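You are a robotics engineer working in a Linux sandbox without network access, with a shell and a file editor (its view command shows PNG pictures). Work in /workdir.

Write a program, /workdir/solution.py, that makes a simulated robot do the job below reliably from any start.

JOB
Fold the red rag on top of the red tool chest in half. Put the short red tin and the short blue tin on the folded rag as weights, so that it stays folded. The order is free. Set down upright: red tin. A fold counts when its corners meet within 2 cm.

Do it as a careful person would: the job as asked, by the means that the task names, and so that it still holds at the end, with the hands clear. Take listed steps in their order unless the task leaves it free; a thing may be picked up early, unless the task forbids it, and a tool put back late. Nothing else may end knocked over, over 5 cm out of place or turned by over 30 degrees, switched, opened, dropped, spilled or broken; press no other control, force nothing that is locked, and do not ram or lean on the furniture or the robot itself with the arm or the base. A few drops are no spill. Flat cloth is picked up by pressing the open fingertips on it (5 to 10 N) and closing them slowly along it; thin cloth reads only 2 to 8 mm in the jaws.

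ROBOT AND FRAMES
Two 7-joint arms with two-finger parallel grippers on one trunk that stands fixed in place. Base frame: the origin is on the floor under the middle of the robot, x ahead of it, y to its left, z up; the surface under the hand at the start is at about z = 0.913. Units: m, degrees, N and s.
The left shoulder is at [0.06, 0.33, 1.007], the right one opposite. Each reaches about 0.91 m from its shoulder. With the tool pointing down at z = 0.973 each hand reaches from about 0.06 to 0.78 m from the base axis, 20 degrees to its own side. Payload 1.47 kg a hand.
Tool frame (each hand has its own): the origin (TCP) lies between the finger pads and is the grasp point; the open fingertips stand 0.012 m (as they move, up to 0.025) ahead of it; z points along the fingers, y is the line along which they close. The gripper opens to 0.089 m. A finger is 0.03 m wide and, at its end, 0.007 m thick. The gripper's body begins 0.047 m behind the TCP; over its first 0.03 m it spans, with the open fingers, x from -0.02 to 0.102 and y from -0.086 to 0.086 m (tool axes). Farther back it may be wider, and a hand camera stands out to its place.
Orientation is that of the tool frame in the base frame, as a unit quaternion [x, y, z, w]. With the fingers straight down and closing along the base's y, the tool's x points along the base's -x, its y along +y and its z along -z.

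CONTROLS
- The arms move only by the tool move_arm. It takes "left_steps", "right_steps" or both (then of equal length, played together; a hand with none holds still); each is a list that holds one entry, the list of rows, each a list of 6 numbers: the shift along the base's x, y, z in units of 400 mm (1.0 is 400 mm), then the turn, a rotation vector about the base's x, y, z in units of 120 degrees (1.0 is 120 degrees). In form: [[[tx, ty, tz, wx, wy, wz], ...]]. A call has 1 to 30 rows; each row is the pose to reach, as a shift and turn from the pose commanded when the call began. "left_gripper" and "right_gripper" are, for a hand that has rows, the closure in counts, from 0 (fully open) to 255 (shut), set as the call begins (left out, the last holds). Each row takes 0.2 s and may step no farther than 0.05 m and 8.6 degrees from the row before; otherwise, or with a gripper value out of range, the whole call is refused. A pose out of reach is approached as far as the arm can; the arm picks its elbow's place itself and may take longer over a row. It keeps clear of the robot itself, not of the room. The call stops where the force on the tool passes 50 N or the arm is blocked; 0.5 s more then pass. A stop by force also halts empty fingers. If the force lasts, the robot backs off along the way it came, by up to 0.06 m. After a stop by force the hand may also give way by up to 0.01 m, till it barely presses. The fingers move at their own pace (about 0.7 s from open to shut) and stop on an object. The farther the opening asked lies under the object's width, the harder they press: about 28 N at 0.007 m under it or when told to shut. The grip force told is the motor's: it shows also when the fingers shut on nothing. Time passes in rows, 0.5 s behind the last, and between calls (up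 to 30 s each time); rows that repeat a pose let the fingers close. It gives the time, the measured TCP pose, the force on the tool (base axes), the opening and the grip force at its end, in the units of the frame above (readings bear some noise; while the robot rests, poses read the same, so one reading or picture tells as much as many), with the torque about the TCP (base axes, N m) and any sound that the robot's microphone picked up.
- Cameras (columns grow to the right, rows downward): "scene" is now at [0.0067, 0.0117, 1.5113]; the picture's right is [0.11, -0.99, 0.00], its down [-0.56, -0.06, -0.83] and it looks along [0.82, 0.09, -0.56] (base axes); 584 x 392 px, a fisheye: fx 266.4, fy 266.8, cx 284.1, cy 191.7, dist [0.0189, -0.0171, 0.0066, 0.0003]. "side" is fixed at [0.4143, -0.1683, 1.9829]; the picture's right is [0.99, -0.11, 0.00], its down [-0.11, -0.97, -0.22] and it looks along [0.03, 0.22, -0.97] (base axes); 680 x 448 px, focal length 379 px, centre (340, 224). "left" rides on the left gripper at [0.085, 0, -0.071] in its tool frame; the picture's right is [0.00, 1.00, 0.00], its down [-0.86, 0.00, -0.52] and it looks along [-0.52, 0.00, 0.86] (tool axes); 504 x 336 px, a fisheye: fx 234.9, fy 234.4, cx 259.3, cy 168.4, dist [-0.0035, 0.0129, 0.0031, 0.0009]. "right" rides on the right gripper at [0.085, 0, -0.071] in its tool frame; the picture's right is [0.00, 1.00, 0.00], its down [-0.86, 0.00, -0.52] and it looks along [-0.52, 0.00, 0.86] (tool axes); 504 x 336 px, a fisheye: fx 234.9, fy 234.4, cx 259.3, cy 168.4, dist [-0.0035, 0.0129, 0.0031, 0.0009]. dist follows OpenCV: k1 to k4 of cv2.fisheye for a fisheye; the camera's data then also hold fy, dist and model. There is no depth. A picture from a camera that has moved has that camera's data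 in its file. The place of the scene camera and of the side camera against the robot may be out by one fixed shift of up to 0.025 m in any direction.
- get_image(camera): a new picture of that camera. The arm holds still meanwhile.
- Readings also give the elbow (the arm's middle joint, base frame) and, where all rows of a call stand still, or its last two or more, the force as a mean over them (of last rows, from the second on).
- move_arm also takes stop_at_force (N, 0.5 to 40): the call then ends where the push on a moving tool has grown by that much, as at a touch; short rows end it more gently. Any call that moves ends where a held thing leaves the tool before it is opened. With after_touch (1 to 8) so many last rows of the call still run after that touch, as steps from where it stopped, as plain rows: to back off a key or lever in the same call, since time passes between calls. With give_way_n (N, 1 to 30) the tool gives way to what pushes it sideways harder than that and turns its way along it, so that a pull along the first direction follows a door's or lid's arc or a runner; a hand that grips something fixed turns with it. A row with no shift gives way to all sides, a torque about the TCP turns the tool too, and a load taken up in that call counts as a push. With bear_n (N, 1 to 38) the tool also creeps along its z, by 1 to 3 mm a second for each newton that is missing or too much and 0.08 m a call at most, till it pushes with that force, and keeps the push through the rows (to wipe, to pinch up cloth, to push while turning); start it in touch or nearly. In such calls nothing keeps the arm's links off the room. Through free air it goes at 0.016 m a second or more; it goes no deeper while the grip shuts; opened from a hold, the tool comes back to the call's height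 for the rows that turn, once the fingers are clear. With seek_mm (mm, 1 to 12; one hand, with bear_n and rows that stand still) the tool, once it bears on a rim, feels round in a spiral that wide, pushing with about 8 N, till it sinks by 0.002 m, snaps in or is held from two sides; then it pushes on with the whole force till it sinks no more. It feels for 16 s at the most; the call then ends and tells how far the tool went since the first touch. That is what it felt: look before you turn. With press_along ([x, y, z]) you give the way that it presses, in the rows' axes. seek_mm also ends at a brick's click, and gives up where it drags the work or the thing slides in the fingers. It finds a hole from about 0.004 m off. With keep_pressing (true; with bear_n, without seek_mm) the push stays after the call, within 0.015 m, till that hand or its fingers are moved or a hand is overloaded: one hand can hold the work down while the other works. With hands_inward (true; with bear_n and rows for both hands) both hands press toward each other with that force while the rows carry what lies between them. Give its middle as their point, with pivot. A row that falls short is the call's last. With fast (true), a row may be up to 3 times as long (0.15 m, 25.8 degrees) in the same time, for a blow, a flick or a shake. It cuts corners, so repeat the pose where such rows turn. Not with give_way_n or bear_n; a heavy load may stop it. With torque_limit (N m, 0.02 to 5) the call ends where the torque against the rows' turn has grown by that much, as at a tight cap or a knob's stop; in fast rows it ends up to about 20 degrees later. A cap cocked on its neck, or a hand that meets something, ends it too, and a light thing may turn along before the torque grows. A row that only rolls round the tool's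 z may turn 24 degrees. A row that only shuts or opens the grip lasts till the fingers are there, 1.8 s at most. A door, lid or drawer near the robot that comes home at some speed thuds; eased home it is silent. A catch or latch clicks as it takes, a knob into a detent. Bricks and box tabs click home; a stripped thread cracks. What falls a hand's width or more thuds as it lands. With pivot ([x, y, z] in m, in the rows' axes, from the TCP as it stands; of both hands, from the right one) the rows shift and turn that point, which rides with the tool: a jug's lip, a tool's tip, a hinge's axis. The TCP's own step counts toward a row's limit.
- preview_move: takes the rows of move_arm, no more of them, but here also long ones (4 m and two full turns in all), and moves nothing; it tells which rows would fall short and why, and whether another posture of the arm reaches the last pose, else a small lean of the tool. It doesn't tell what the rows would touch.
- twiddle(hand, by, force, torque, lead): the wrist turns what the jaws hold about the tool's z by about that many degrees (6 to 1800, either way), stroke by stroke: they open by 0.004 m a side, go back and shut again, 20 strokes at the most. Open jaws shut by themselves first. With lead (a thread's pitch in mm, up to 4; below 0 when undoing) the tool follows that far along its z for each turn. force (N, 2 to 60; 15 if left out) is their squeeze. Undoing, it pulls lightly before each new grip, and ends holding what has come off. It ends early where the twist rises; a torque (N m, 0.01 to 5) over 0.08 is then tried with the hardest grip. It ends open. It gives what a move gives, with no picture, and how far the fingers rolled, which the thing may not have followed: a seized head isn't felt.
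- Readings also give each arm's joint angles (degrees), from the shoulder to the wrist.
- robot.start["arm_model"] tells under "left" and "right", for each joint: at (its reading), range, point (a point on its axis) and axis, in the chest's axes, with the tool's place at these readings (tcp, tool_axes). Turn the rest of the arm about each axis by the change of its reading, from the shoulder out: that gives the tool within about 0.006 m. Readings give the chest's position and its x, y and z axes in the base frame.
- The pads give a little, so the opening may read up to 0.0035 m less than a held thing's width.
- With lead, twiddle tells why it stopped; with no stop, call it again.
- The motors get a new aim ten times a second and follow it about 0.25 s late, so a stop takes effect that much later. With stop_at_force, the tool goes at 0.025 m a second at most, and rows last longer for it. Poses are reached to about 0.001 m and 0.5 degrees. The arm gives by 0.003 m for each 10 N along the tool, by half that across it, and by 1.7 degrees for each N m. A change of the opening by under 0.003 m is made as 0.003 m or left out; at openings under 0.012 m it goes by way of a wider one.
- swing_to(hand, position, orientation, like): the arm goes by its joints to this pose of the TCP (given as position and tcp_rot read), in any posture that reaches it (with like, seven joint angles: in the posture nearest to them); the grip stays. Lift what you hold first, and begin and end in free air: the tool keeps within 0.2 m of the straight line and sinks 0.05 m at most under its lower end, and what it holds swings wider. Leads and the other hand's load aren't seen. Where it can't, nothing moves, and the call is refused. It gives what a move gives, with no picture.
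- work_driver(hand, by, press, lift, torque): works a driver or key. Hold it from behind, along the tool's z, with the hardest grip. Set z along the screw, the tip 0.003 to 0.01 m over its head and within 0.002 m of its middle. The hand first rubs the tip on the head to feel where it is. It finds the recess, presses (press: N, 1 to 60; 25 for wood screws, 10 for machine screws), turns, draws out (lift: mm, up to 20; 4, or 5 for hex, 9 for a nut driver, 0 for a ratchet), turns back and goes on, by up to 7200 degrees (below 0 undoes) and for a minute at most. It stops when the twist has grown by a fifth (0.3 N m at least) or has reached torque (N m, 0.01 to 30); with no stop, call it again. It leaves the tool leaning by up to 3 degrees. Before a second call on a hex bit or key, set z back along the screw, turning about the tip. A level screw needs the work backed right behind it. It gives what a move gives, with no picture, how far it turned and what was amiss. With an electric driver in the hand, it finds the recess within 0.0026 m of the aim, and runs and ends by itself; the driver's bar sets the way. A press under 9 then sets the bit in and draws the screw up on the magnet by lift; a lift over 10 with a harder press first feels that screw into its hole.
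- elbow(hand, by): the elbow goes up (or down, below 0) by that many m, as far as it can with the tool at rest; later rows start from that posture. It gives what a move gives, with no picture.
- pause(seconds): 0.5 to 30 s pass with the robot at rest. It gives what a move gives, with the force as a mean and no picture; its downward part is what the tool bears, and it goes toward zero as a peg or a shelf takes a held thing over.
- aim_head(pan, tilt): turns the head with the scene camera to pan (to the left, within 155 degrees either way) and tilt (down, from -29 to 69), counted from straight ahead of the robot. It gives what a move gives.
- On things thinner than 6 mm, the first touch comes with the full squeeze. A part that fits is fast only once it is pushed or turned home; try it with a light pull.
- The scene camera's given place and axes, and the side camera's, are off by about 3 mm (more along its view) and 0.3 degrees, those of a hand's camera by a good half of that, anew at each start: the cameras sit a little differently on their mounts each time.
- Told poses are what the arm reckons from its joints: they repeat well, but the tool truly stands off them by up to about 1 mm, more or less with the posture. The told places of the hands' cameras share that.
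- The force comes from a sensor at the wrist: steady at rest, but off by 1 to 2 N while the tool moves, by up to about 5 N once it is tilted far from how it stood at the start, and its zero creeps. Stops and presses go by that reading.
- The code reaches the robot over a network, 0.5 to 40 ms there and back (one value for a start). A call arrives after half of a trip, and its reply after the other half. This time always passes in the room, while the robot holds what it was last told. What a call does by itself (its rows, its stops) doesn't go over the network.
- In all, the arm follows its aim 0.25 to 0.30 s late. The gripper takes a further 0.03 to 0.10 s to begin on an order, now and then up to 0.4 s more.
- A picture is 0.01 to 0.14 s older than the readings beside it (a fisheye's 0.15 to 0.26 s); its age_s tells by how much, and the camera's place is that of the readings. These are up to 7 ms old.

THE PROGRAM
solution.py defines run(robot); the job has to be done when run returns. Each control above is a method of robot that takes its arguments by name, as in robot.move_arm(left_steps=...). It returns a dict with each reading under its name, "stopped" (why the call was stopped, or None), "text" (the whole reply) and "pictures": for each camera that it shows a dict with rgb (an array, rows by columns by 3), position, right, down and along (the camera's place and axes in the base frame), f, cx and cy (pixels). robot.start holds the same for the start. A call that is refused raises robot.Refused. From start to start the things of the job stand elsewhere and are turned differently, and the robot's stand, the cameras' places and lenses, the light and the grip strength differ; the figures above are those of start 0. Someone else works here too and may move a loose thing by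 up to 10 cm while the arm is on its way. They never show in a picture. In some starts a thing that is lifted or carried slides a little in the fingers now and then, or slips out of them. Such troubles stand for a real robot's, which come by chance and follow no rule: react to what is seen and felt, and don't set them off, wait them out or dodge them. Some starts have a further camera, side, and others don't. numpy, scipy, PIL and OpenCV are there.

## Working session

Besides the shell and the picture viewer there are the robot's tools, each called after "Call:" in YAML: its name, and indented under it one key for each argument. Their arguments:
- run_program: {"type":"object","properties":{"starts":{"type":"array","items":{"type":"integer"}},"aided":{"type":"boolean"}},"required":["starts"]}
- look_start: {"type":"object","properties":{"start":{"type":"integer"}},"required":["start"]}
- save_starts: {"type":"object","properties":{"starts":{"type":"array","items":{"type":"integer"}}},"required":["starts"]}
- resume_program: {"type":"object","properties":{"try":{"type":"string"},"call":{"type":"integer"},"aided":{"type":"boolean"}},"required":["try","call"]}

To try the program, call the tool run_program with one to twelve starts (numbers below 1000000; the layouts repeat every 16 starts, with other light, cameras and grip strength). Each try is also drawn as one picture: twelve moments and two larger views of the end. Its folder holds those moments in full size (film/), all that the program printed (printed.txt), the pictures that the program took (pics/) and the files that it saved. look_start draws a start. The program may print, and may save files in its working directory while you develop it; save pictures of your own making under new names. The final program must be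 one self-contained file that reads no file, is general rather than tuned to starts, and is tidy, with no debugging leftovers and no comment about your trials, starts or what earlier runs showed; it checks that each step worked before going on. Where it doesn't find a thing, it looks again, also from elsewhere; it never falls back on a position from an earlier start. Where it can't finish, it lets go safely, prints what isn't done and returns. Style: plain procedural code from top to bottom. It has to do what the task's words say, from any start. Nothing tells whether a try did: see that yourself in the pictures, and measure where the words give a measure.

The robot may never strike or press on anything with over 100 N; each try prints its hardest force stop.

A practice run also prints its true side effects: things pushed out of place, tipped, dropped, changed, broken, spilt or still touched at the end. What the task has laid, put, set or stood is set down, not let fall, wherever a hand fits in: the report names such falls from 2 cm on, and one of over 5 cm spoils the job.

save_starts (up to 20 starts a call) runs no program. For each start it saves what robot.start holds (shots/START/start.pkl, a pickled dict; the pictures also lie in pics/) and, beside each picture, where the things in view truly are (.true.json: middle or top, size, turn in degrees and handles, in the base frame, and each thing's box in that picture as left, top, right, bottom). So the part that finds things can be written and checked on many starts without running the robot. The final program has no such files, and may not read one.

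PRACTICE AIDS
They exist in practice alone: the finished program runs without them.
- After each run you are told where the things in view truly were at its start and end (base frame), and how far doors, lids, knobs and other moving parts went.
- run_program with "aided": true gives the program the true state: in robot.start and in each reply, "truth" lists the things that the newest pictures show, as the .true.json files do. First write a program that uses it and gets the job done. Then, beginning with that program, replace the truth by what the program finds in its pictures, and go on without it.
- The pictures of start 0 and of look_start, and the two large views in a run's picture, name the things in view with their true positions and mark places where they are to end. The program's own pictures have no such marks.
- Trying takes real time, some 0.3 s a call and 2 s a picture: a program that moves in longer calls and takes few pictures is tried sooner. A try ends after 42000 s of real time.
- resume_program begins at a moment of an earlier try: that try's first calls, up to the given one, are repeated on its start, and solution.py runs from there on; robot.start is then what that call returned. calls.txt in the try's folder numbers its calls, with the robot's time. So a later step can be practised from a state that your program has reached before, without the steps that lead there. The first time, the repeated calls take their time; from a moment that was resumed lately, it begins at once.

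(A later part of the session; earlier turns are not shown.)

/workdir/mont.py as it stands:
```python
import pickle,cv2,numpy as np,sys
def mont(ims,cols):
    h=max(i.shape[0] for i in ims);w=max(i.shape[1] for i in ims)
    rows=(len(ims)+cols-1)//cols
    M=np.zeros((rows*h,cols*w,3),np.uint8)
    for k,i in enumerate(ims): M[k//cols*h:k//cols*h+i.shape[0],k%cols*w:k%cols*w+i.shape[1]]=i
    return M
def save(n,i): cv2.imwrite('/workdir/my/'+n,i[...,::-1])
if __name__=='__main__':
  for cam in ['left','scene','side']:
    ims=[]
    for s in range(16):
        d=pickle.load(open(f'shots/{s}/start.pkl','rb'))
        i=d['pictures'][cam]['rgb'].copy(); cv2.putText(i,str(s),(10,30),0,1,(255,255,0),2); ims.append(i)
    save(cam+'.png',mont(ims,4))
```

```bash
cd /workdir; mkdir -p dev; cat > dev/lib0.py <<'E'
import numpy as np, cv2, pickle
from scipy.spatial.transform import Rotation as Rot
HANDS=('left','right')
S={}
def note(r):
    S.update({k:v for k,v in r.items() if k!='pictures'}); return r
def pose(h): return np.array(S[h+'_position']),Rot.from_quat(S[h+'_tcp_rot'])
DOWN=Rot.from_quat([0,1,0,0])
def tool(yaw,lean=0):
    return Rot.from_euler('z',yaw,degrees=True)*Rot.from_euler('y',-lean,degrees=True)*DOWN
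def rows_of(h,poses):
    p0,r0=pose(h)
    return [[list(map(float,np.r_[(np.array(p)-p0)/0.4,(r*r0.inv()).as_rotvec(degrees=True)/120])) for p,r in poses]]
def line(a,b,n):
    w=(b[1]*a[1].inv()).as_rotvec()
    return [(a[0]+(np.array(b[0])-a[0])*t,Rot.from_rotvec(w*t)*a[1]) for t in np.arange(1,n+1)/n]
def play(robot,paths,grip={},**kw):
    n=len(next(iter(paths.values())))
    for i in range(0,n,30):
        a={h+'_steps':rows_of(h,p[i:i+30]) for h,p in paths.items()}
        a.update({h+'_gripper':int(g) for h,g in grip.items()})
        r=note(robot.move_arm(**a,**kw))
        if r['stopped']: print('STOP',r['stopped']); break
    return r
def go(robot,goals,grip={},step=0.04,turn=7,nmin=1,**kw):
    n=nmin
    for h,(p,r) in goals.items():
        p0,r0=pose(h); n=max(n,int(np.ceil(np.linalg.norm(p-p0)/step)),int(np.ceil(np.degrees((r*r0.inv()).magnitude())/turn)))
    return play(robot,{h:line(pose(h),g,n) for h,g in goals.items()},grip,**kw)
def counts(gap): return int(np.clip(round(255*(1-gap/0.089)),0,255))
def truth(name,r=None):
    for t in (r or S).get('truth',[]) if not isinstance((r or S).get('truth'),dict) else (r or S)['truth']['things']:
        if t['name']==name: return t
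def brief(tag):
    print(tag,'t',S['time_s'],*[(h[0],S[h+'_position'],S[h+'_force'],S[h+'_finger_gap'],S[h+'_grip_force']) for h in HANDS])
E
cat > dev/e1.py <<'E'
def run(robot):
    note(robot.start)
    print(robot.start.get('truth'))
    C=np.array(truth('shop rag')['corners'])
    r=note(robot.aim_head(pan=3,tilt=48)); print(r['text'],list(r['pictures']))
    r=go(robot,{'left':(np.array([0.55,0.2,1.1]),tool(0,0))}); print(r['text'],list(r['pictures']),list(r))
    r=robot.get_image(camera='left'); print(r['text'],list(r))
    go(robot,{'left':(np.array([0.66,0.2,1.06]),tool(0,0))}); robot.get_image(camera='left')
    go(robot,{'left':(np.array([0.64,0.25,1.06]),tool(-60,0))}); robot.get_image(camera='left')
    go(robot,{'left':(np.array([0.64,0.15,1.06]),tool(60,0))}); robot.get_image(camera='left')
    r=robot.preview_move(left_steps=rows_of('left',[([x,0.25,0.95],tool(0,0)) for x in (0.7,0.72,0.74,0.76,0.78)])); print(r)
    NR,FR,FL,NL=C
    u=(FR+FL-NR-NL);u/=np.linalg.norm(u); v=np.cross([0,0,1],u)
    yaw=np.degrees(np.arctan2(u[1],u[0]))
    R=tool(yaw,15)
    G={'left':FL-0.02*u-0.035*v,'right':FR-0.02*u+0.035*v}
    Z=np.array([0,0,1.])
    go(robot,{h:(G[h]+0.14*Z,R) for h in HANDS},grip={h:counts(0.04) for h in HANDS})
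    go(robot,{h:(G[h]+0.04*Z,R) for h in HANDS}); brief('hover')
    robot.get_image(camera='right')
    for h in HANDS:
        r=go(robot,{h:(G[h],R)},stop_at_force=3); print(r['text'])
        r=go(robot,{h:pose(h)},nmin=5,bear_n=7); brief('bear')
        robot.get_image(camera=h)
        r=go(robot,{h:pose(h)},nmin=8,bear_n=7,grip={h:255}); brief('shut'); print(r['text'])
        robot.get_image(camera=h)
    P={h:pose(h)[0] for h in HANDS}
    L=0.302-0.04
    def arc(a): return {h:[(P[h]-u*L/2*(1-np.cos(t))+Z*0.10*np.sin(t),R) for t in np.radians(a)] for h in HANDS}
    for a in (np.linspace(0,30,6),np.linspace(30,90,12),np.linspace(90,140,12),np.linspace(140,172,8)):
        play(robot,arc(a[1:])); brief('arc')
        r=robot.get_image(camera='scene'); print(truth('shop rag',r)); robot.get_image(camera='right')
    go(robot,{h:pose(h) for h in HANDS},grip={h:counts(0.04) for h in HANDS},nmin=4)
    go(robot,{h:(pose(h)[0]+0.12*Z,R) for h in HANDS},step=0.02)
    for c in ('scene','left','right'): r=robot.get_image(camera=c)
    print(truth('shop rag',r))
E
cat dev/lib0.py dev/e1.py > solution.py
```

```text
(no output)
```

Call:
run_program:
  starts: [3]
  aided: true

```text
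start 3: the program ran to its end; ended at 44 s after 40 calls; force stops 0; side effects: none; picture: runs/003_start3/film.png
truly, at the start (base frame, m): shop rag middle [0.519, -0.101, 0.914], its own corners [[0.615, 0.099, 0.914], [0.33, -0.002, 0.914], [0.426, -0.291, 0.914], [0.711, -0.19, 0.914]], 100% lying open; mechanic's chest top top [0.52, 0.05, 0.913], turned -90.0 degrees; paste tin middle [0.677, 0.201, 0.948], turned 113.0 degrees; tips tin middle [0.69, 0.131, 0.938], turned 175.0 degrees; mechanic chest wrenches drawer middle [0.446, 0.05, 0.836], slid to 0.0 (shut 0.0, open 0.344); wax tin middle [0.613, 0.33, 0.943], turned 180.0 degrees; tee hex key middle [0.71, -0.075, 1.398], turned -90.0 degrees; tee hex key middle [0.71, -0.24, 1.395], turned -90.0 degrees; tee hex key middle [0.71, 0.09, 1.401], turned -90.0 degrees; tee hex key middle [0.71, 0.255, 1.404], turned -90.0 degrees
truly, at the end (base frame, m): shop rag middle [0.427, -0.132, 0.917], its own corners [[0.388, -0.019, 0.916], [0.34, -0.004, 0.914], [0.443, -0.29, 0.914], [0.468, -0.248, 0.916]], 44% lying open; mechanic's chest top top [0.52, 0.05, 0.913], turned -90.0 degrees; paste tin middle [0.677, 0.201, 0.948], turned 113.0 degrees; tips tin middle [0.69, 0.131, 0.938], turned 175.0 degrees; mechanic chest wrenches drawer middle [0.446, 0.05, 0.836], slid to 0.0 (shut 0.0, open 0.344); mechanic chest sockets drawer middle [0.446, 0.05, 0.761], slid to 0.0 (shut 0.0, open 0.344); mechanic chest drills drawer middle [0.446, 0.05, 0.686], slid to 0.0 (shut 0.0, open 0.344)
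truly, parts that move: mechanic chest wrenches drawer slides from 0 (shut) to 344 (open) mm: 0 at the start, 0 to 0 on the way, 0 at the end; mechanic chest sockets drawer slides from 0 (shut) to 344 (open) mm: 0 at the start, 0 to 0 on the way, 0 at the end; mechanic chest drills drawer slides from 0 (shut) to 344 (open) mm: 0 at the start, 0 to 0 on the way, 0 at the end; mechanic chest files drawer slides from 0 (shut) to 344 (open) mm: 0 at the start, 0 to 0 on the way, 0 at the end
 2.14, 6.77]
right_ft_torque: [0.08, 0.05, 0.0]
right_finger_gap: 0.004
right_grip_force: 3.5
right_joint angles: [-15.0, 28.6, 36.4, 93.6, -20.7, 48.7, -171.9]
right_elbow: [0.2389, -0.3459, 1.2443]
right joints allow a turn about the tool's z of: [360.0, -20.0]
chest position: [-0.0002, 0.0001, 1.007]
chest axes: [[1.0, 0.0, 0.0002], [0.0, 1.0, 0.0], [-0.0002, 0.0, 1.0]]
head pan, tilt: [3.0, 48.0]
arc t 32.9 ('l', [0.592, 0.0531, 0.992], [0.8, -2.2, -0.5], 0.0076, 16.0) ('r', [0.6634, -0.1663, 0.9849], [-1.0, 2.4, 0.2], 0.004, 4.0)
{'name': 'shop rag', 'centre': [0.526, -0.098, 0.927], 'corners': [[0.448, -0.29, 0.914], [0.694, -0.165, 0.952], [0.6, 0.067, 0.956], [0.337, -0.007, 0.914]], 'top_z': 0.976, 'own_corners': [[0.615, 0.059, 0.949], [0.337, -0.007, 0.914], [0.448, -0.29, 0.914], [0.694, -0.165, 0.952]], 'lies_open': 0.9}
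arc t 35.7 ('l', [0.4835, 0.0144, 1.0425], [1.1, -2.8, -0.3], 0.0076, 16.8) ('r', [0.5576, -0.2044, 1.0416], [-1.2, 3.0, -0.2], 0.004, 3.3)
{'name': 'shop rag', 'centre': [0.486, -0.113, 0.949], 'corners': [[0.446, -0.292, 0.914], [0.573, -0.249, 0.928], [0.481, 0.04, 0.928], [0.339, -0.007, 0.914]], 'top_z': 1.028, 'own_corners': [[0.506, 0.02, 0.999], [0.339, -0.007, 0.914], [0.446, -0.292, 0.914], [0.588, -0.203, 1.008]], 'lies_open': 0.54}
arc t 38.4 ('l', [0.39, -0.0191, 1.0075], [1.3, -2.8, -0.4], 0.0076, 16.1) ('r', [0.4628, -0.2389, 1.0057], [-1.5, 2.6, 0.2], 0.004, 4.5)
{'name': 'shop rag', 'centre': [0.437, -0.131, 0.934], 'corners': [[0.446, -0.292, 0.914], [0.544, -0.255, 0.916], [0.444, 0.025, 0.921], [0.339, -0.007, 0.914]], 'top_z': 0.993, 'own_corners': [[0.413, -0.014, 0.964], [0.339, -0.007, 0.914], [0.446, -0.292, 0.914], [0.493, -0.238, 0.972]], 'lies_open': 0.38}
arc t 40.4 ('l', [0.3625, -0.0289, 0.9563], [0.8, -3.0, 0.0], 0.0076, 16.3) ('r', [0.4353, -0.2486, 0.9549], [-1.4, 2.7, 0.0], 0.004, 3.9)
{'name': 'shop rag', 'centre': [0.429, -0.134, 0.918], 'corners': [[0.446, -0.292, 0.914], [0.544, -0.255, 0.916], [0.445, 0.025, 0.921], [0.331, -0.01, 0.919]], 'top_z': 0.942, 'own_corners': [[0.386, -0.023, 0.916], [0.339, -0.007, 0.914], [0.446, -0.292, 0.914], [0.466, -0.247, 0.921]], 'lies_open': 0.44}
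{'name': 'shop rag', 'centre': [0.427, -0.132, 0.917], 'corners': [[0.427, -0.282, 0.926], [0.541, -0.255, 0.918], [0.447, 0.028, 0.919], [0.332, -0.006, 0.918]], 'top_z': 0.94, 'own_corners': [[0.388, -0.019, 0.916], [0.34, -0.004, 0.914], [0.443, -0.29, 0.914], [0.468, -0.248, 0.916]], 'lies_open': 0.44}
```

View /workdir/runs/003_start3/film.png

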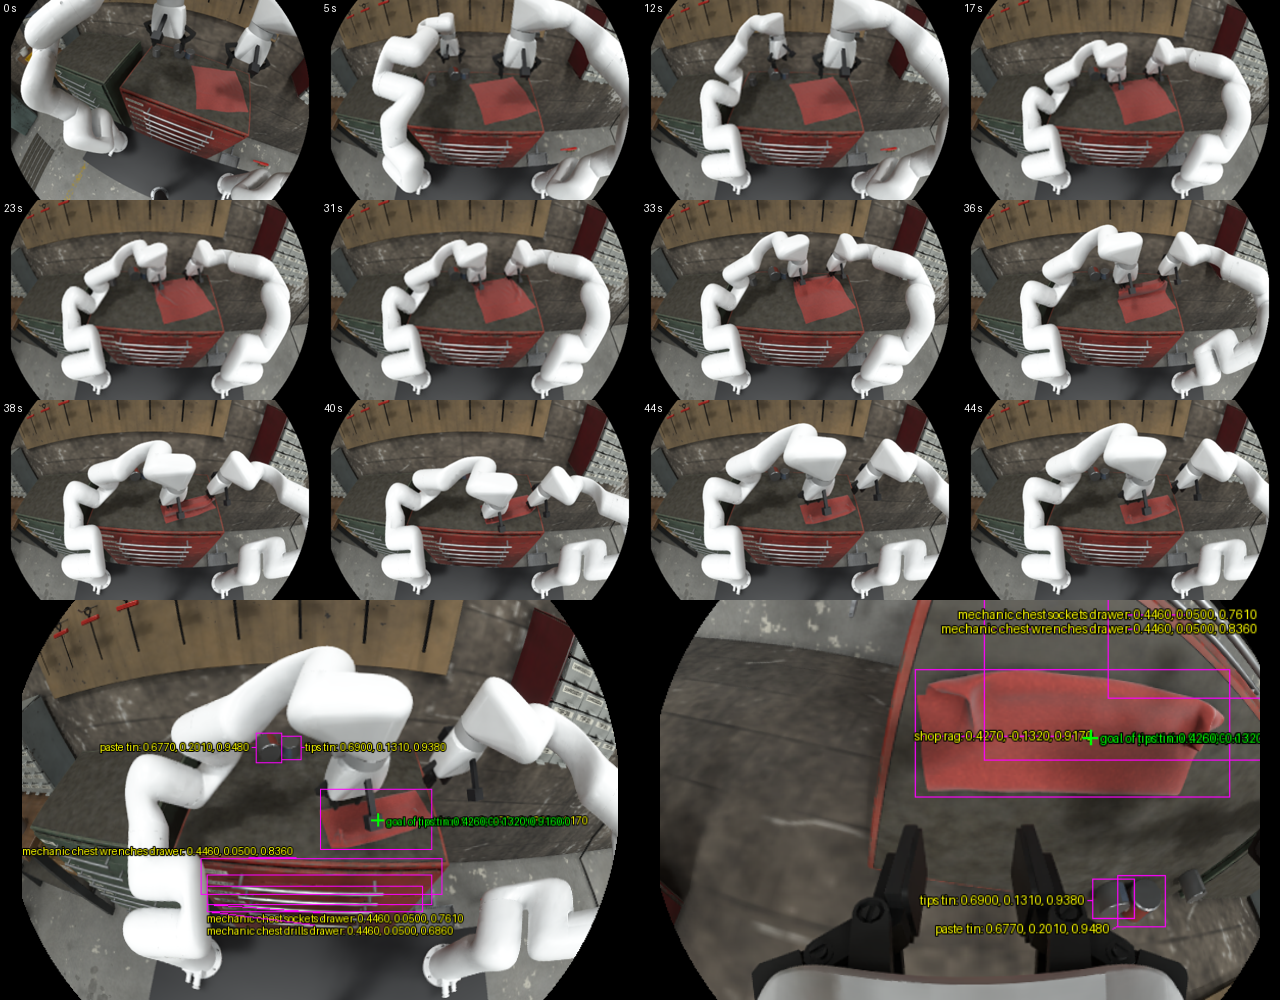

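```bash
cd /workdir; ls runs/003_start3 runs/003_start3/*/; cut -c1-150 runs/003_start3/calls.txt; grep -v -E "^(chest|head|left_(tcp|elb|ft)|right_(tcp|elb|ft))" runs/003_start3/printed.txt | cut -c1-600 | sed -n 2,95p
```

```text
runs/003_start3:
calls.txt
film
film.png
pics
printed.txt
solution.py

runs/003_start3/film/:
00_0s.png
01_5s.png
02_12s.png
03_17s.png
04_23s.png
05_31s.png
06_33s.png
07_36s.png
08_38s.png
09_40s.png
10_44s.png
11_44s.png

runs/003_start3/pics/:
000_left.json
000_left.png
000_right.json
000_right.png
000_scene.json
000_scene.png
000_side.json
000_side.png
003_left.json
003_left.png
006_left.json
006_left.png
008_left.json
008_left.png
011_left.json
011_left.png
015_right.json
015_right.png
019_left.json
019_left.png
021_left.json
021_left.png
025_right.json
025_right.png
028_right.json
028_right.png
030_scene.json
030_scene.png
031_right.json
031_right.png
033_scene.json
033_scene.png
034_right.json
034_right.png
036_scene.json
036_scene.png
037_right.json
037_right.png
039_scene.json
039_scene.png
040_right.json
040_right.png
043_scene.json
043_scene.png
044_left.json
044_left.png
045_right.json
045_right.png
1 1.3 s aim_head
2 3.8 s move_arm
3 3.8 s get_image
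4 5.1 s move_arm
5 5.1 s get_image
6 7.7 s move_arm
7 7.7 s get_image
8 11.8 s move_arm
9 11.8 s get_image
10 11.9 s preview_move
11 14.4 s move_arm
12 15.5 s move_arm
13 15.5 s get_image
14 16.9 s move_arm
15 18.5 s move_arm
16 18.5 s get_image
17 21.4 s move_arm
18 21.4 s get_image
19 22.9 s move_arm
20 24.4 s move_arm
21 24.4 s get_image
22 31.4 s move_arm
23 31.4 s get_image
24 32.9 s move_arm
25 32.9 s get_image
26 32.9 s get_image
27 35.7 s move_arm
28 35.7 s get_image
29 35.7 s get_image
30 38.4 s move_arm
31 38.5 s get_image
32 38.5 s get_image
33 40.4 s move_arm
34 40.4 s get_image
35 40.4 s get_image
36 42.2 s move_arm
37 43.9 s move_arm
38 43.9 s get_image
39 43.9 s get_image
40 44.0 s get_image
time_s: 1.3
left_position: [0.3513, 0.1731, 1.2047]
left_force: [-0.1, -0.2, -0.1]
left_finger_gap: 0.0888
left_grip_force: 0.1
left_joint angles: [51.6, -23.3, -15.7, 98.9, -6.5, 103.5, -144.5]
right_position: [0.3797, -0.0959, 1.1866]
right_force: [-0.1, 0.0, 0.1]
right_finger_gap: 0.0888
right_grip_force: 0.1
right_joint angles: [43.1, -11.4, -5.7, 92.6, -1.2, 98.8, -142.7]
time_s: 3.8
left_position: [0.5494, 0.2, 1.1012]
left_force: [-0.7, -0.3, 0.2]
left_finger_gap: 0.0888
left_grip_force: 0.0
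left_joint angles: [43.2, 6.9, -30.8, 87.8, 3.4, 86.2, -167.8]
right_position: [0.3797, -0.0961, 1.1865]
right_force: [0.0, -0.2, -0.2]
right_finger_gap: 0.0888
right_grip_force: 0.0
right_joint angles: [43.0, -11.5, -5.7, 92.6, -1.2, 98.8, -142.7]
left joints allow a turn about the tool's z of: [0.0, -360.0]
taken ['stopped', 'text', 'taken', 'truth', 'pictures']
{'stopped': None, 'text': 'left hand would fall short: row 4, 5 (row 4: the arm is stretched; short by 0.01 m and 0.0 degrees; no clear posture reaches the last pose from here; it does with the tool turned by [21.0, -21.0, 0.0] degrees about the base axes)', 'left hand would fall short': 'row 4, 5 (row 4: the arm is stretched; short by 0.01 m and 0.0 degrees; no clear posture reaches the last pose from here; it does with the tool turned by [21.0, -21.0, 0.0] degrees about the base axes)', 'truth': [{'name': 'shop rag', 'centre': [0.519, -0.101, 0.914], 'corners': [[0.426, -0.291, 0.914], [0.71
hover t 15.5 ('l', [0.6064, 0.0584, 0.9541], [-0.5, 0.0, 0.0], 0.04, 0.1) ('r', [0.6793, -0.1635, 0.9545], [0.0, 0.3, 0.2], 0.04, 0.0)
STOP stopped in row 2 (left hand): the force on the tool changed by as much as was asked; the commanded pose now lies on the row's line, as far along as the tool got
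time_s: 16.9
left_position: [0.6068, 0.0594, 0.9415]
left_force: [-0.5, -0.1, 0.6]
left_finger_gap: 0.04
left_grip_force: 0.4
left_joint angles: [-22.1, 81.4, 107.5, 91.3, -96.2, 106.9, -93.2]
right_position: [0.6792, -0.1639, 0.9541]
right_force: [0.0, -0.2, 0.3]
right_finger_gap: 0.04
right_grip_force: 0.2
right_joint angles: [-15.4, 27.5, 36.8, 93.0, -19.9, 50.6, -172.7]
left joints allow a turn about the tool's z of: [80.0, -270.0]
stopped in row 2 (left hand): the force on the tool changed by as much as was asked; the commanded pose now lies on the row's line, as far along as the tool got
bear t 18.5 ('l', [0.6081, 0.0592, 0.9414], [-0.7, 0.1, 6.3], 0.0404, 0.8) ('r', [0.6791, -0.164, 0.9541], [0.2, -0.1, 0.2], 0.04, 0.0)
shut t 21.4 ('l', [0.608, 0.059, 0.9421], [-0.5, 0.8, 7.6], 0.0076, 16.9) ('r', [0.679, -0.1639, 0.9541], [0.1, 0.0, 0.3], 0.04, 0.0)
time_s: 21.4
left_position: [0.608, 0.059, 0.9421]
left_force: [-0.5, 0.8, 7.6]
left_mean force: [-0.57, 0.46, 7.1]
left_finger_gap: 0.0076
left_grip_force: 16.9
left_joint angles: [-22.3, 81.1, 107.2, 91.4, -96.1, 106.4, -93.2]
right_position: [0.679, -0.1639, 0.9541]
right_force: [0.1, 0.0, 0.3]
right_mean force: [0.07, -0.09, 0.25]
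right_finger_gap: 0.04
right_grip_force: 0.0
right_joint angles: [-15.4, 27.5, 36.8, 93.0, -19.9, 50.5, -172.7]
left joints allow a turn about the tool's z of: [80.0, -270.0]
STOP stopped in row 2 (right hand): the force on the tool changed by as much as was asked; the commanded pose now lies on the row's line, as far along as the tool got
time_s: 22.9
left_position: [0.6079, 0.059, 0.9423]
left_force: [-0.5, 0.0, 1.1]
left_finger_gap: 0.0076
left_grip_force: 16.4
left_joint angles: [-22.2, 80.9, 107.1, 91.2, -95.9, 106.4, -93.2]
right_position: [0.6798, -0.164, 0.9415]
right_force: [-0.2, 0.0, 0.7]
right_finger_gap: 0.04
right_grip_force: 0.1
right_joint angles: [-15.2, 28.3, 36.4, 93.9, -20.6, 49.0, -172.2]
right joints allow a turn about the tool's z of: [360.0, -20.0]
stopped in row 2 (right hand): the force on the tool changed by as much as was asked; the commanded pose now lies on the row's line, as far along as the tool got
bear t 24.4 ('l', [0.6078, 0.059, 0.9424], [-0.3, -0.2, 0.9], 0.0076, 16.0) ('r', [0.6818, -0.163, 0.9408], [-0.9, -0.9, 7.7], 0.0404, 0.7)
shut t 31.4 ('l', [0.6078, 0.0584, 0.9426], [0.2, -2.8, 0.9], 0.0076, 16.1) ('r', [0.6809, -0.1603, 0.9412], [-1.5, 2.3, 6.4], 0.004, 3.5)
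time_s: 31.4
left_position: [0.6078, 0.0584, 0.9426]
left_force: [0.2, -2.8, 0.9]
left_mean force: [0.28, -2.75, 0.86]
left_finger_gap: 0.0076
left_grip_force: 16.1
left_joint angles: [-22.2, 81.0, 107.2, 91.3, -95.9, 106.3, -93.1]
right_position: [0.6809, -0.1603, 0.9412]
right_force: [-1.5, 2.3, 6.4]
right_mean force: [-1.63, 2.14, 6.77]
right_finger_gap: 0.004
right_grip_force: 3.5
right_joint angles: [-15.0, 28.6, 36.4, 93.6, -20.7, 48.7, -171.9]
right joints allow a turn about the tool's z of: [360.0, -20.0]
arc t 32.9 ('l', [0.592, 0.0531, 0.992], [0.8, -2.2, -0.5], 0.0076, 16.0) ('r', [0.6634, -0.1663, 0.9849], [-1.0, 2.4, 0.2], 0.004, 4.0)
{'name': 'shop rag', 'centre': [0.526, -0.098, 0.927], 'corners': [[0.448, -0.29, 0.914], [0.694, -0.165, 0.952], [0.6, 0.067, 0.956], [0.337, -0.007, 0.914]], 'top_z': 0.976, 'own_corners': [[0.615, 0.059, 0.949], [0.337, -0.007, 0.914], [0.448, -0.29, 0.914], [0.694, -0.165, 0.952]], 'lies_open': 0.9}
arc t 35.7 ('l', [0.4835, 0.0144, 1.0425], [1.1, -2.8, -0.3], 0.0076, 16.8) ('r', [0.5576, -0.2044, 1.0416], [-1.2, 3.0, -0.2], 0.004, 3.3)
{'name': 'shop rag', 'centre': [0.486, -0.113, 0.949], 'corners': [[0.446, -0.292, 0.914], [0.573, -0.249, 0.928], [0.481, 0.04, 0.928], [0.339, -0.007, 0.914]], 'top_z': 1.028, 'own_corners': [[0.506, 0.02, 0.999], [0.339, -0.007, 0.914], [0.446, -0.292, 0.914], [0.588, -0.203, 1.008]], 'lies_open': 0.54}
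arc t 38.4 ('l', [0.39, -0.0191, 1.0075], [1.3, -2.8, -0.4], 0.0076, 16.1) ('r', [0.4628, -0.2389, 1.0057], [-1.5, 2.6, 0.2], 0.004, 4.5)
{'name': 'shop rag', 'centre': [0.437, -0.131, 0.934], 'corners': [[0.446, -0.292, 0.914], [0.544, -0.255, 0.916], [0.444, 0.025, 0.921], [0.339, -0.007, 0.914]], 'top_z': 0.993, 'own_corners': [[0.413, -0.014, 0.964], [0.339, -0.007, 0.914], [0.446, -0.292, 0.914], [0.493, -0.238, 0.972]], 'lies_open': 0.38}
arc t 40.4 ('l', [0.3625, -0.0289, 0.9563], [0.8, -3.0, 0.0], 0.0076, 16.3) ('r', [0.4353, -0.2486, 0.9549], [-1.4, 2.7, 0.0], 0.004, 3.9)
{'name': 'shop rag', 'centre': [0.429, -0.134, 0.918], 'corners': [[0.446, -0.292, 0.914], [0.544, -0.255, 0.916], [0.445, 0.025, 0.921], [0.331, -0.01, 0.919]], 'top_z': 0.942, 'own_corners': [[0.386, -0.023, 0.916], [0.339, -0.007, 0.914], [0.446, -0.292, 0.914], [0.466, -0.247, 0.921]], 'lies_open': 0.44}
```

```bash
cd /workdir; cat > show.py <<'E'
import sys,cv2,glob,numpy as np
from mont import *
# show.py out cols scale files...
out,cols,sc=sys.argv[1],int(sys.argv[2]),float(sys.argv[3])
ims=[]
for f in sys.argv[4:]:
    i=cv2.imread(f)[...,::-1]; i=cv2.resize(i,None,fx=sc,fy=sc,interpolation=cv2.INTER_CUBIC if sc>1 else cv2.INTER_AREA).copy()
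    cv2.putText(i,f.split('/')[-1][:-4],(5,15),0,0.5,(255,255,0),1); ims.append(i)
save(out+'.png',mont(ims,cols))
E
P=runs/003_start3/pics; python3 show.py a 2 1.7 $P/003_left.png $P/006_left.png $P/008_left.png $P/011_left.png;  python3 show.py b 3 1 $P/0{19,21}_left.png $P/0{25,28,31,34,37,40}_right.png $P/044_left.png
```

```text
(no output)
```

View /workdir/my/a.png

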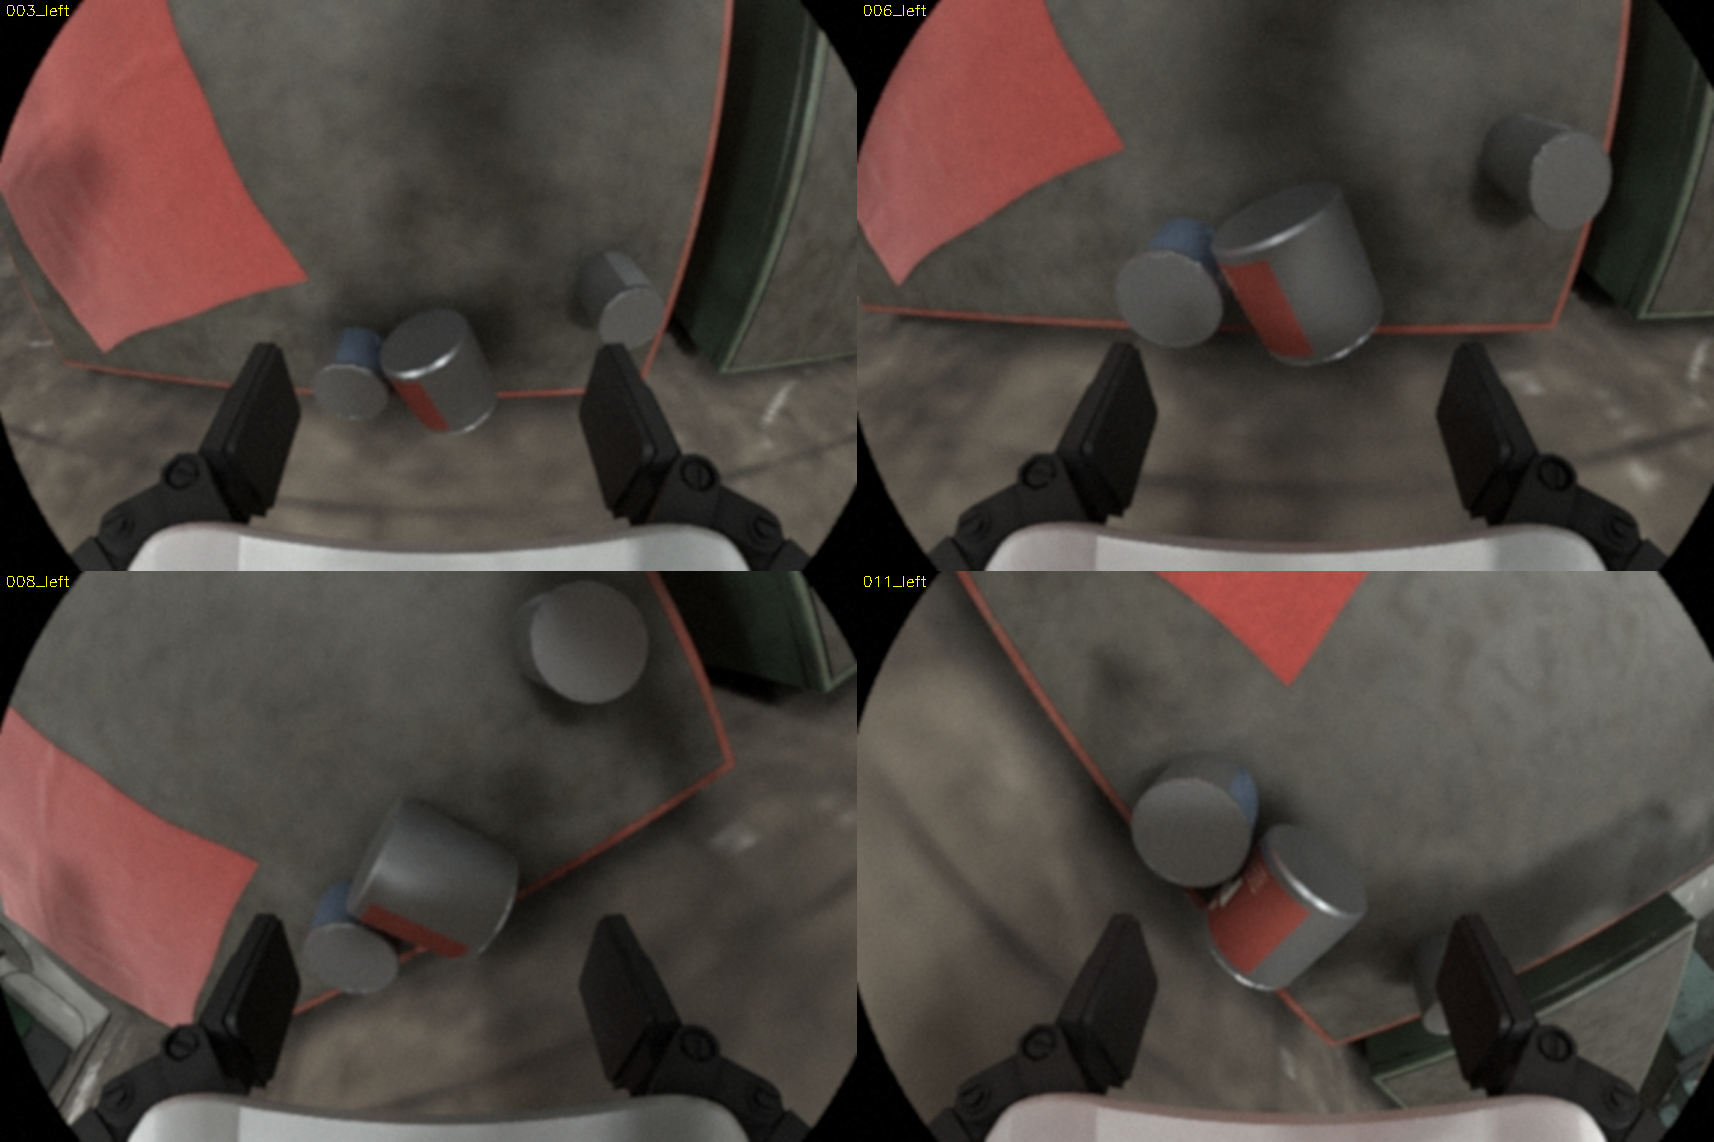

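View /workdir/my/b.png

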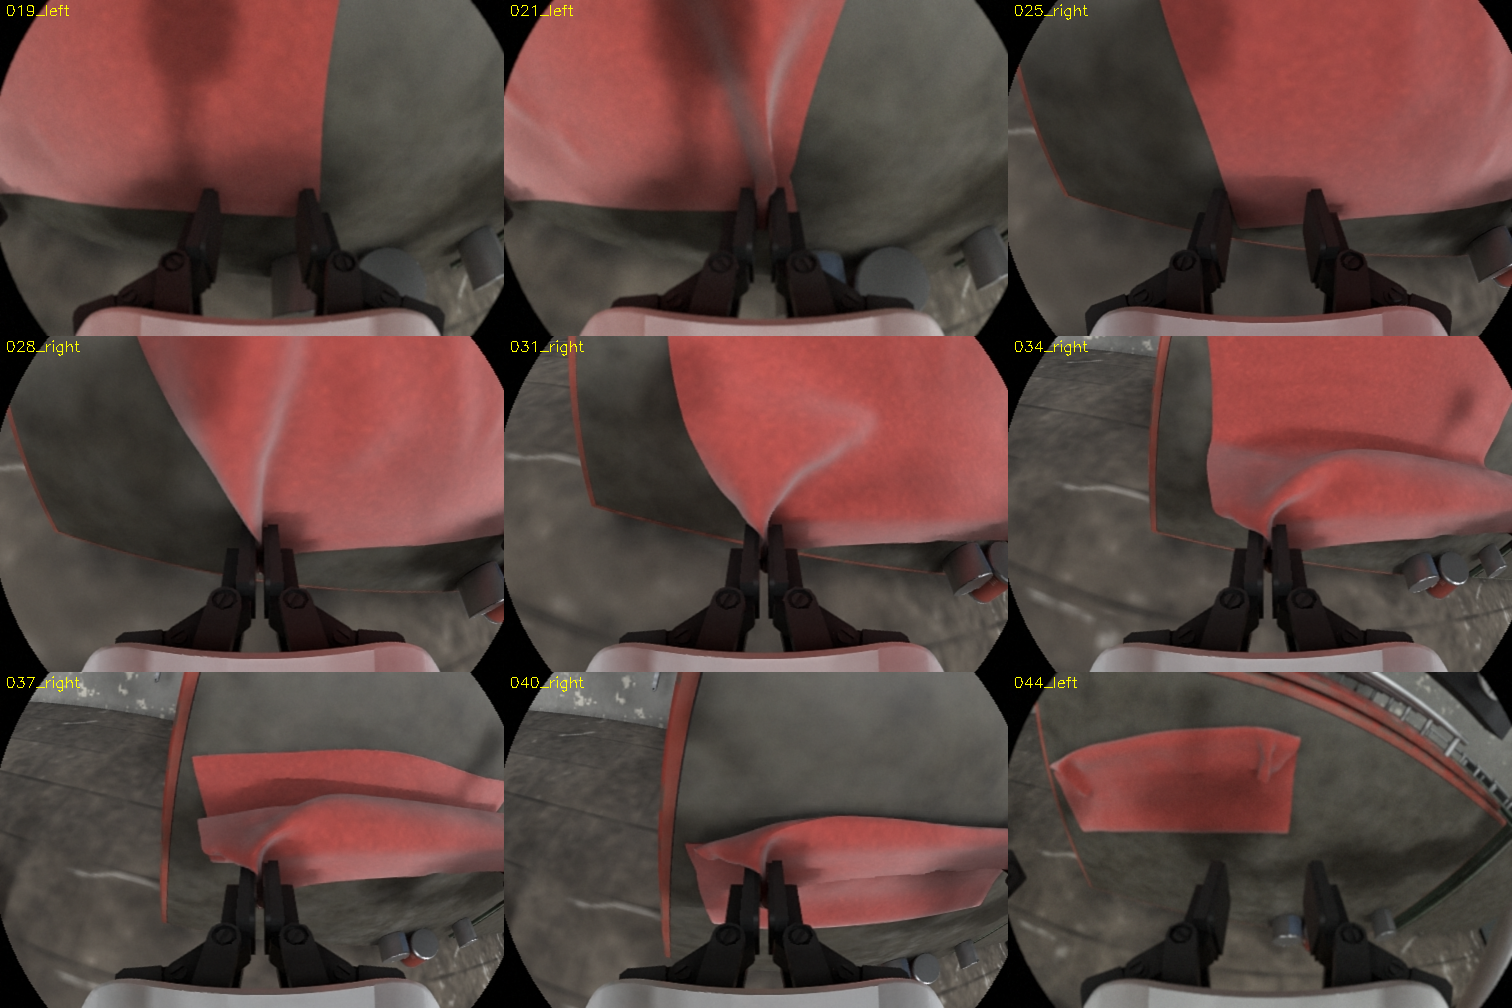

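```bash
cd /workdir; cat > dev/mk.py <<'E'
# mk.py lib exp : concatenates, with a table from start pose to start number
import sys,glob,pickle
K={}
for f in glob.glob('/workdir/shots/*/start.pkl'):
    d=pickle.load(open(f,'rb')); K[int(f.split('/')[-2])]=d['left_position']+d['right_position']
s=''.join(open('/workdir/dev/'+a).read()+'\n' for a in sys.argv[1:])
s+=f"KEYS={K}\ndef start_no(robot):\n    p=np.array(robot.start['left_position']+robot.start['right_position'])\n    return min(KEYS,key=lambda k:np.abs(p-KEYS[k]).sum())\n"
open('/workdir/solution.py','w').write(s)
E
cat > dev/e2.py <<'E'
Z=np.array([0,0,1.])
def tipose(tip,R): return (tip-0.025*R.apply(Z),R)
def leaned(yaw,d,lean): return Rot.from_rotvec(np.cross(d,Z)*np.radians(lean))*tool(yaw)
def run(robot):
    note(robot.start)
    gap,inner,phi,lean={5:(0.03,0.02,0,40),8:(0.04,0.032,0,40),10:(0.04,0.032,45,40),3:(0.03,0.02,0,0)}[start_no(robot)]
    NR,FR,FL,NL=np.array(truth('shop rag')['corners'])
    note(robot.aim_head(pan=0,tilt=48))
    u=(FR+FL-NR-NL);u/=np.linalg.norm(u); v=np.cross(Z,u)
    def rep(tag,cam):
        r=robot.get_image(camera=cam); c=np.array(truth('shop rag',r)['own_corners']); B=np.array([u,v,Z])
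        tips=[pose(h)[0]+0.025*pose(h)[1].apply(Z) for h in HANDS]
        f=lambda a:np.round(B@a*1000).astype(int).tolist()
        print(tag,S['time_s'],'errL',f(c[0]-c[1]),'errR',f(c[3]-c[2]),'c-tip',f(c[0]-tips[0]),f(c[3]-tips[1]),'near moved',f(c[1]-NL),f(c[2]-NR),[(S[h+'_finger_gap'],S[h+'_grip_force']) for h in HANDS])
        return c
    yaw=np.degrees(np.arctan2(u[1],u[0]))
    sg={'left':1,'right':-1}; F={'left':FL,'right':FR}
    ph=np.radians(phi)
    D={h:u*np.cos(ph)+sg[h]*v*np.sin(ph) for h in HANDS}
    E={h:-u*np.cos(ph)+sg[h]*v*np.sin(ph) for h in HANDS}
    side=0.014 if phi==0 else 0
    G={h:F[h]-D[h]*(inner-gap/2)-sg[h]*v*side for h in HANDS}
    R={h:tool(yaw+sg[h]*(90+phi)) for h in HANDS}
    go(robot,{h:(np.array([0.5,G[h][1]+sg[h]*0.05,1.12]),R[h]) for h in HANDS},grip={h:counts(gap) for h in HANDS})
    go(robot,{h:tipose(G[h]+0.10*Z,R[h]) for h in HANDS})
    go(robot,{h:tipose(G[h]+0.006*Z,R[h]) for h in HANDS})
    go(robot,{h:pose(h) for h in HANDS},nmin=8,bear_n=7); brief('bear'); rep('bear','left')
    go(robot,{h:pose(h) for h in HANDS},nmin=8,bear_n=7,grip={h:255 for h in HANDS}); rep('shut','left')
    P={h:pose(h)[0]-0.025*Z for h in HANDS}
    def arc(a,T):
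        out={}
        for h in HANDS:
            out[h]=[]
            for t in np.radians(a):
                s=(1-np.cos(t))/2
                out[h].append(tipose(P[h]+(T[h]-P[h])*s+Z*0.115*np.sin(t),leaned(yaw+sg[h]*(90+phi-2*phi*s),-E[h],lean*s)))
        return out
    def target(a,b): return {h:c-E[h]*inner-sg[h]*v*side+0.012*Z for h,c in zip(HANDS,(a,b))}
    T=target(NL,NR)
    play(robot,arc(np.linspace(0,90,16)[1:],T)); c=rep('up','left')
    T=target(c[1],c[2])
    play(robot,arc(np.linspace(90,180,20)[1:],T)); c=rep('down','left'); robot.get_image(camera='right'); brief('down')
    go(robot,{h:(pose(h)[0]+0.005*Z,pose(h)[1]) for h in HANDS},grip={h:counts(0.022) for h in HANDS},nmin=3); rep('open','left')
    go(robot,{h:(pose(h)[0]+0.04*E[h]+0.02*Z,pose(h)[1]) for h in HANDS},step=0.008)
    go(robot,{h:(pose(h)[0]+0.08*Z,pose(h)[1]) for h in HANDS})
    rep('end','left'); robot.get_image(camera='right')
E
python3 dev/mk.py lib0.py e2.py
```

```text
(no output)
```

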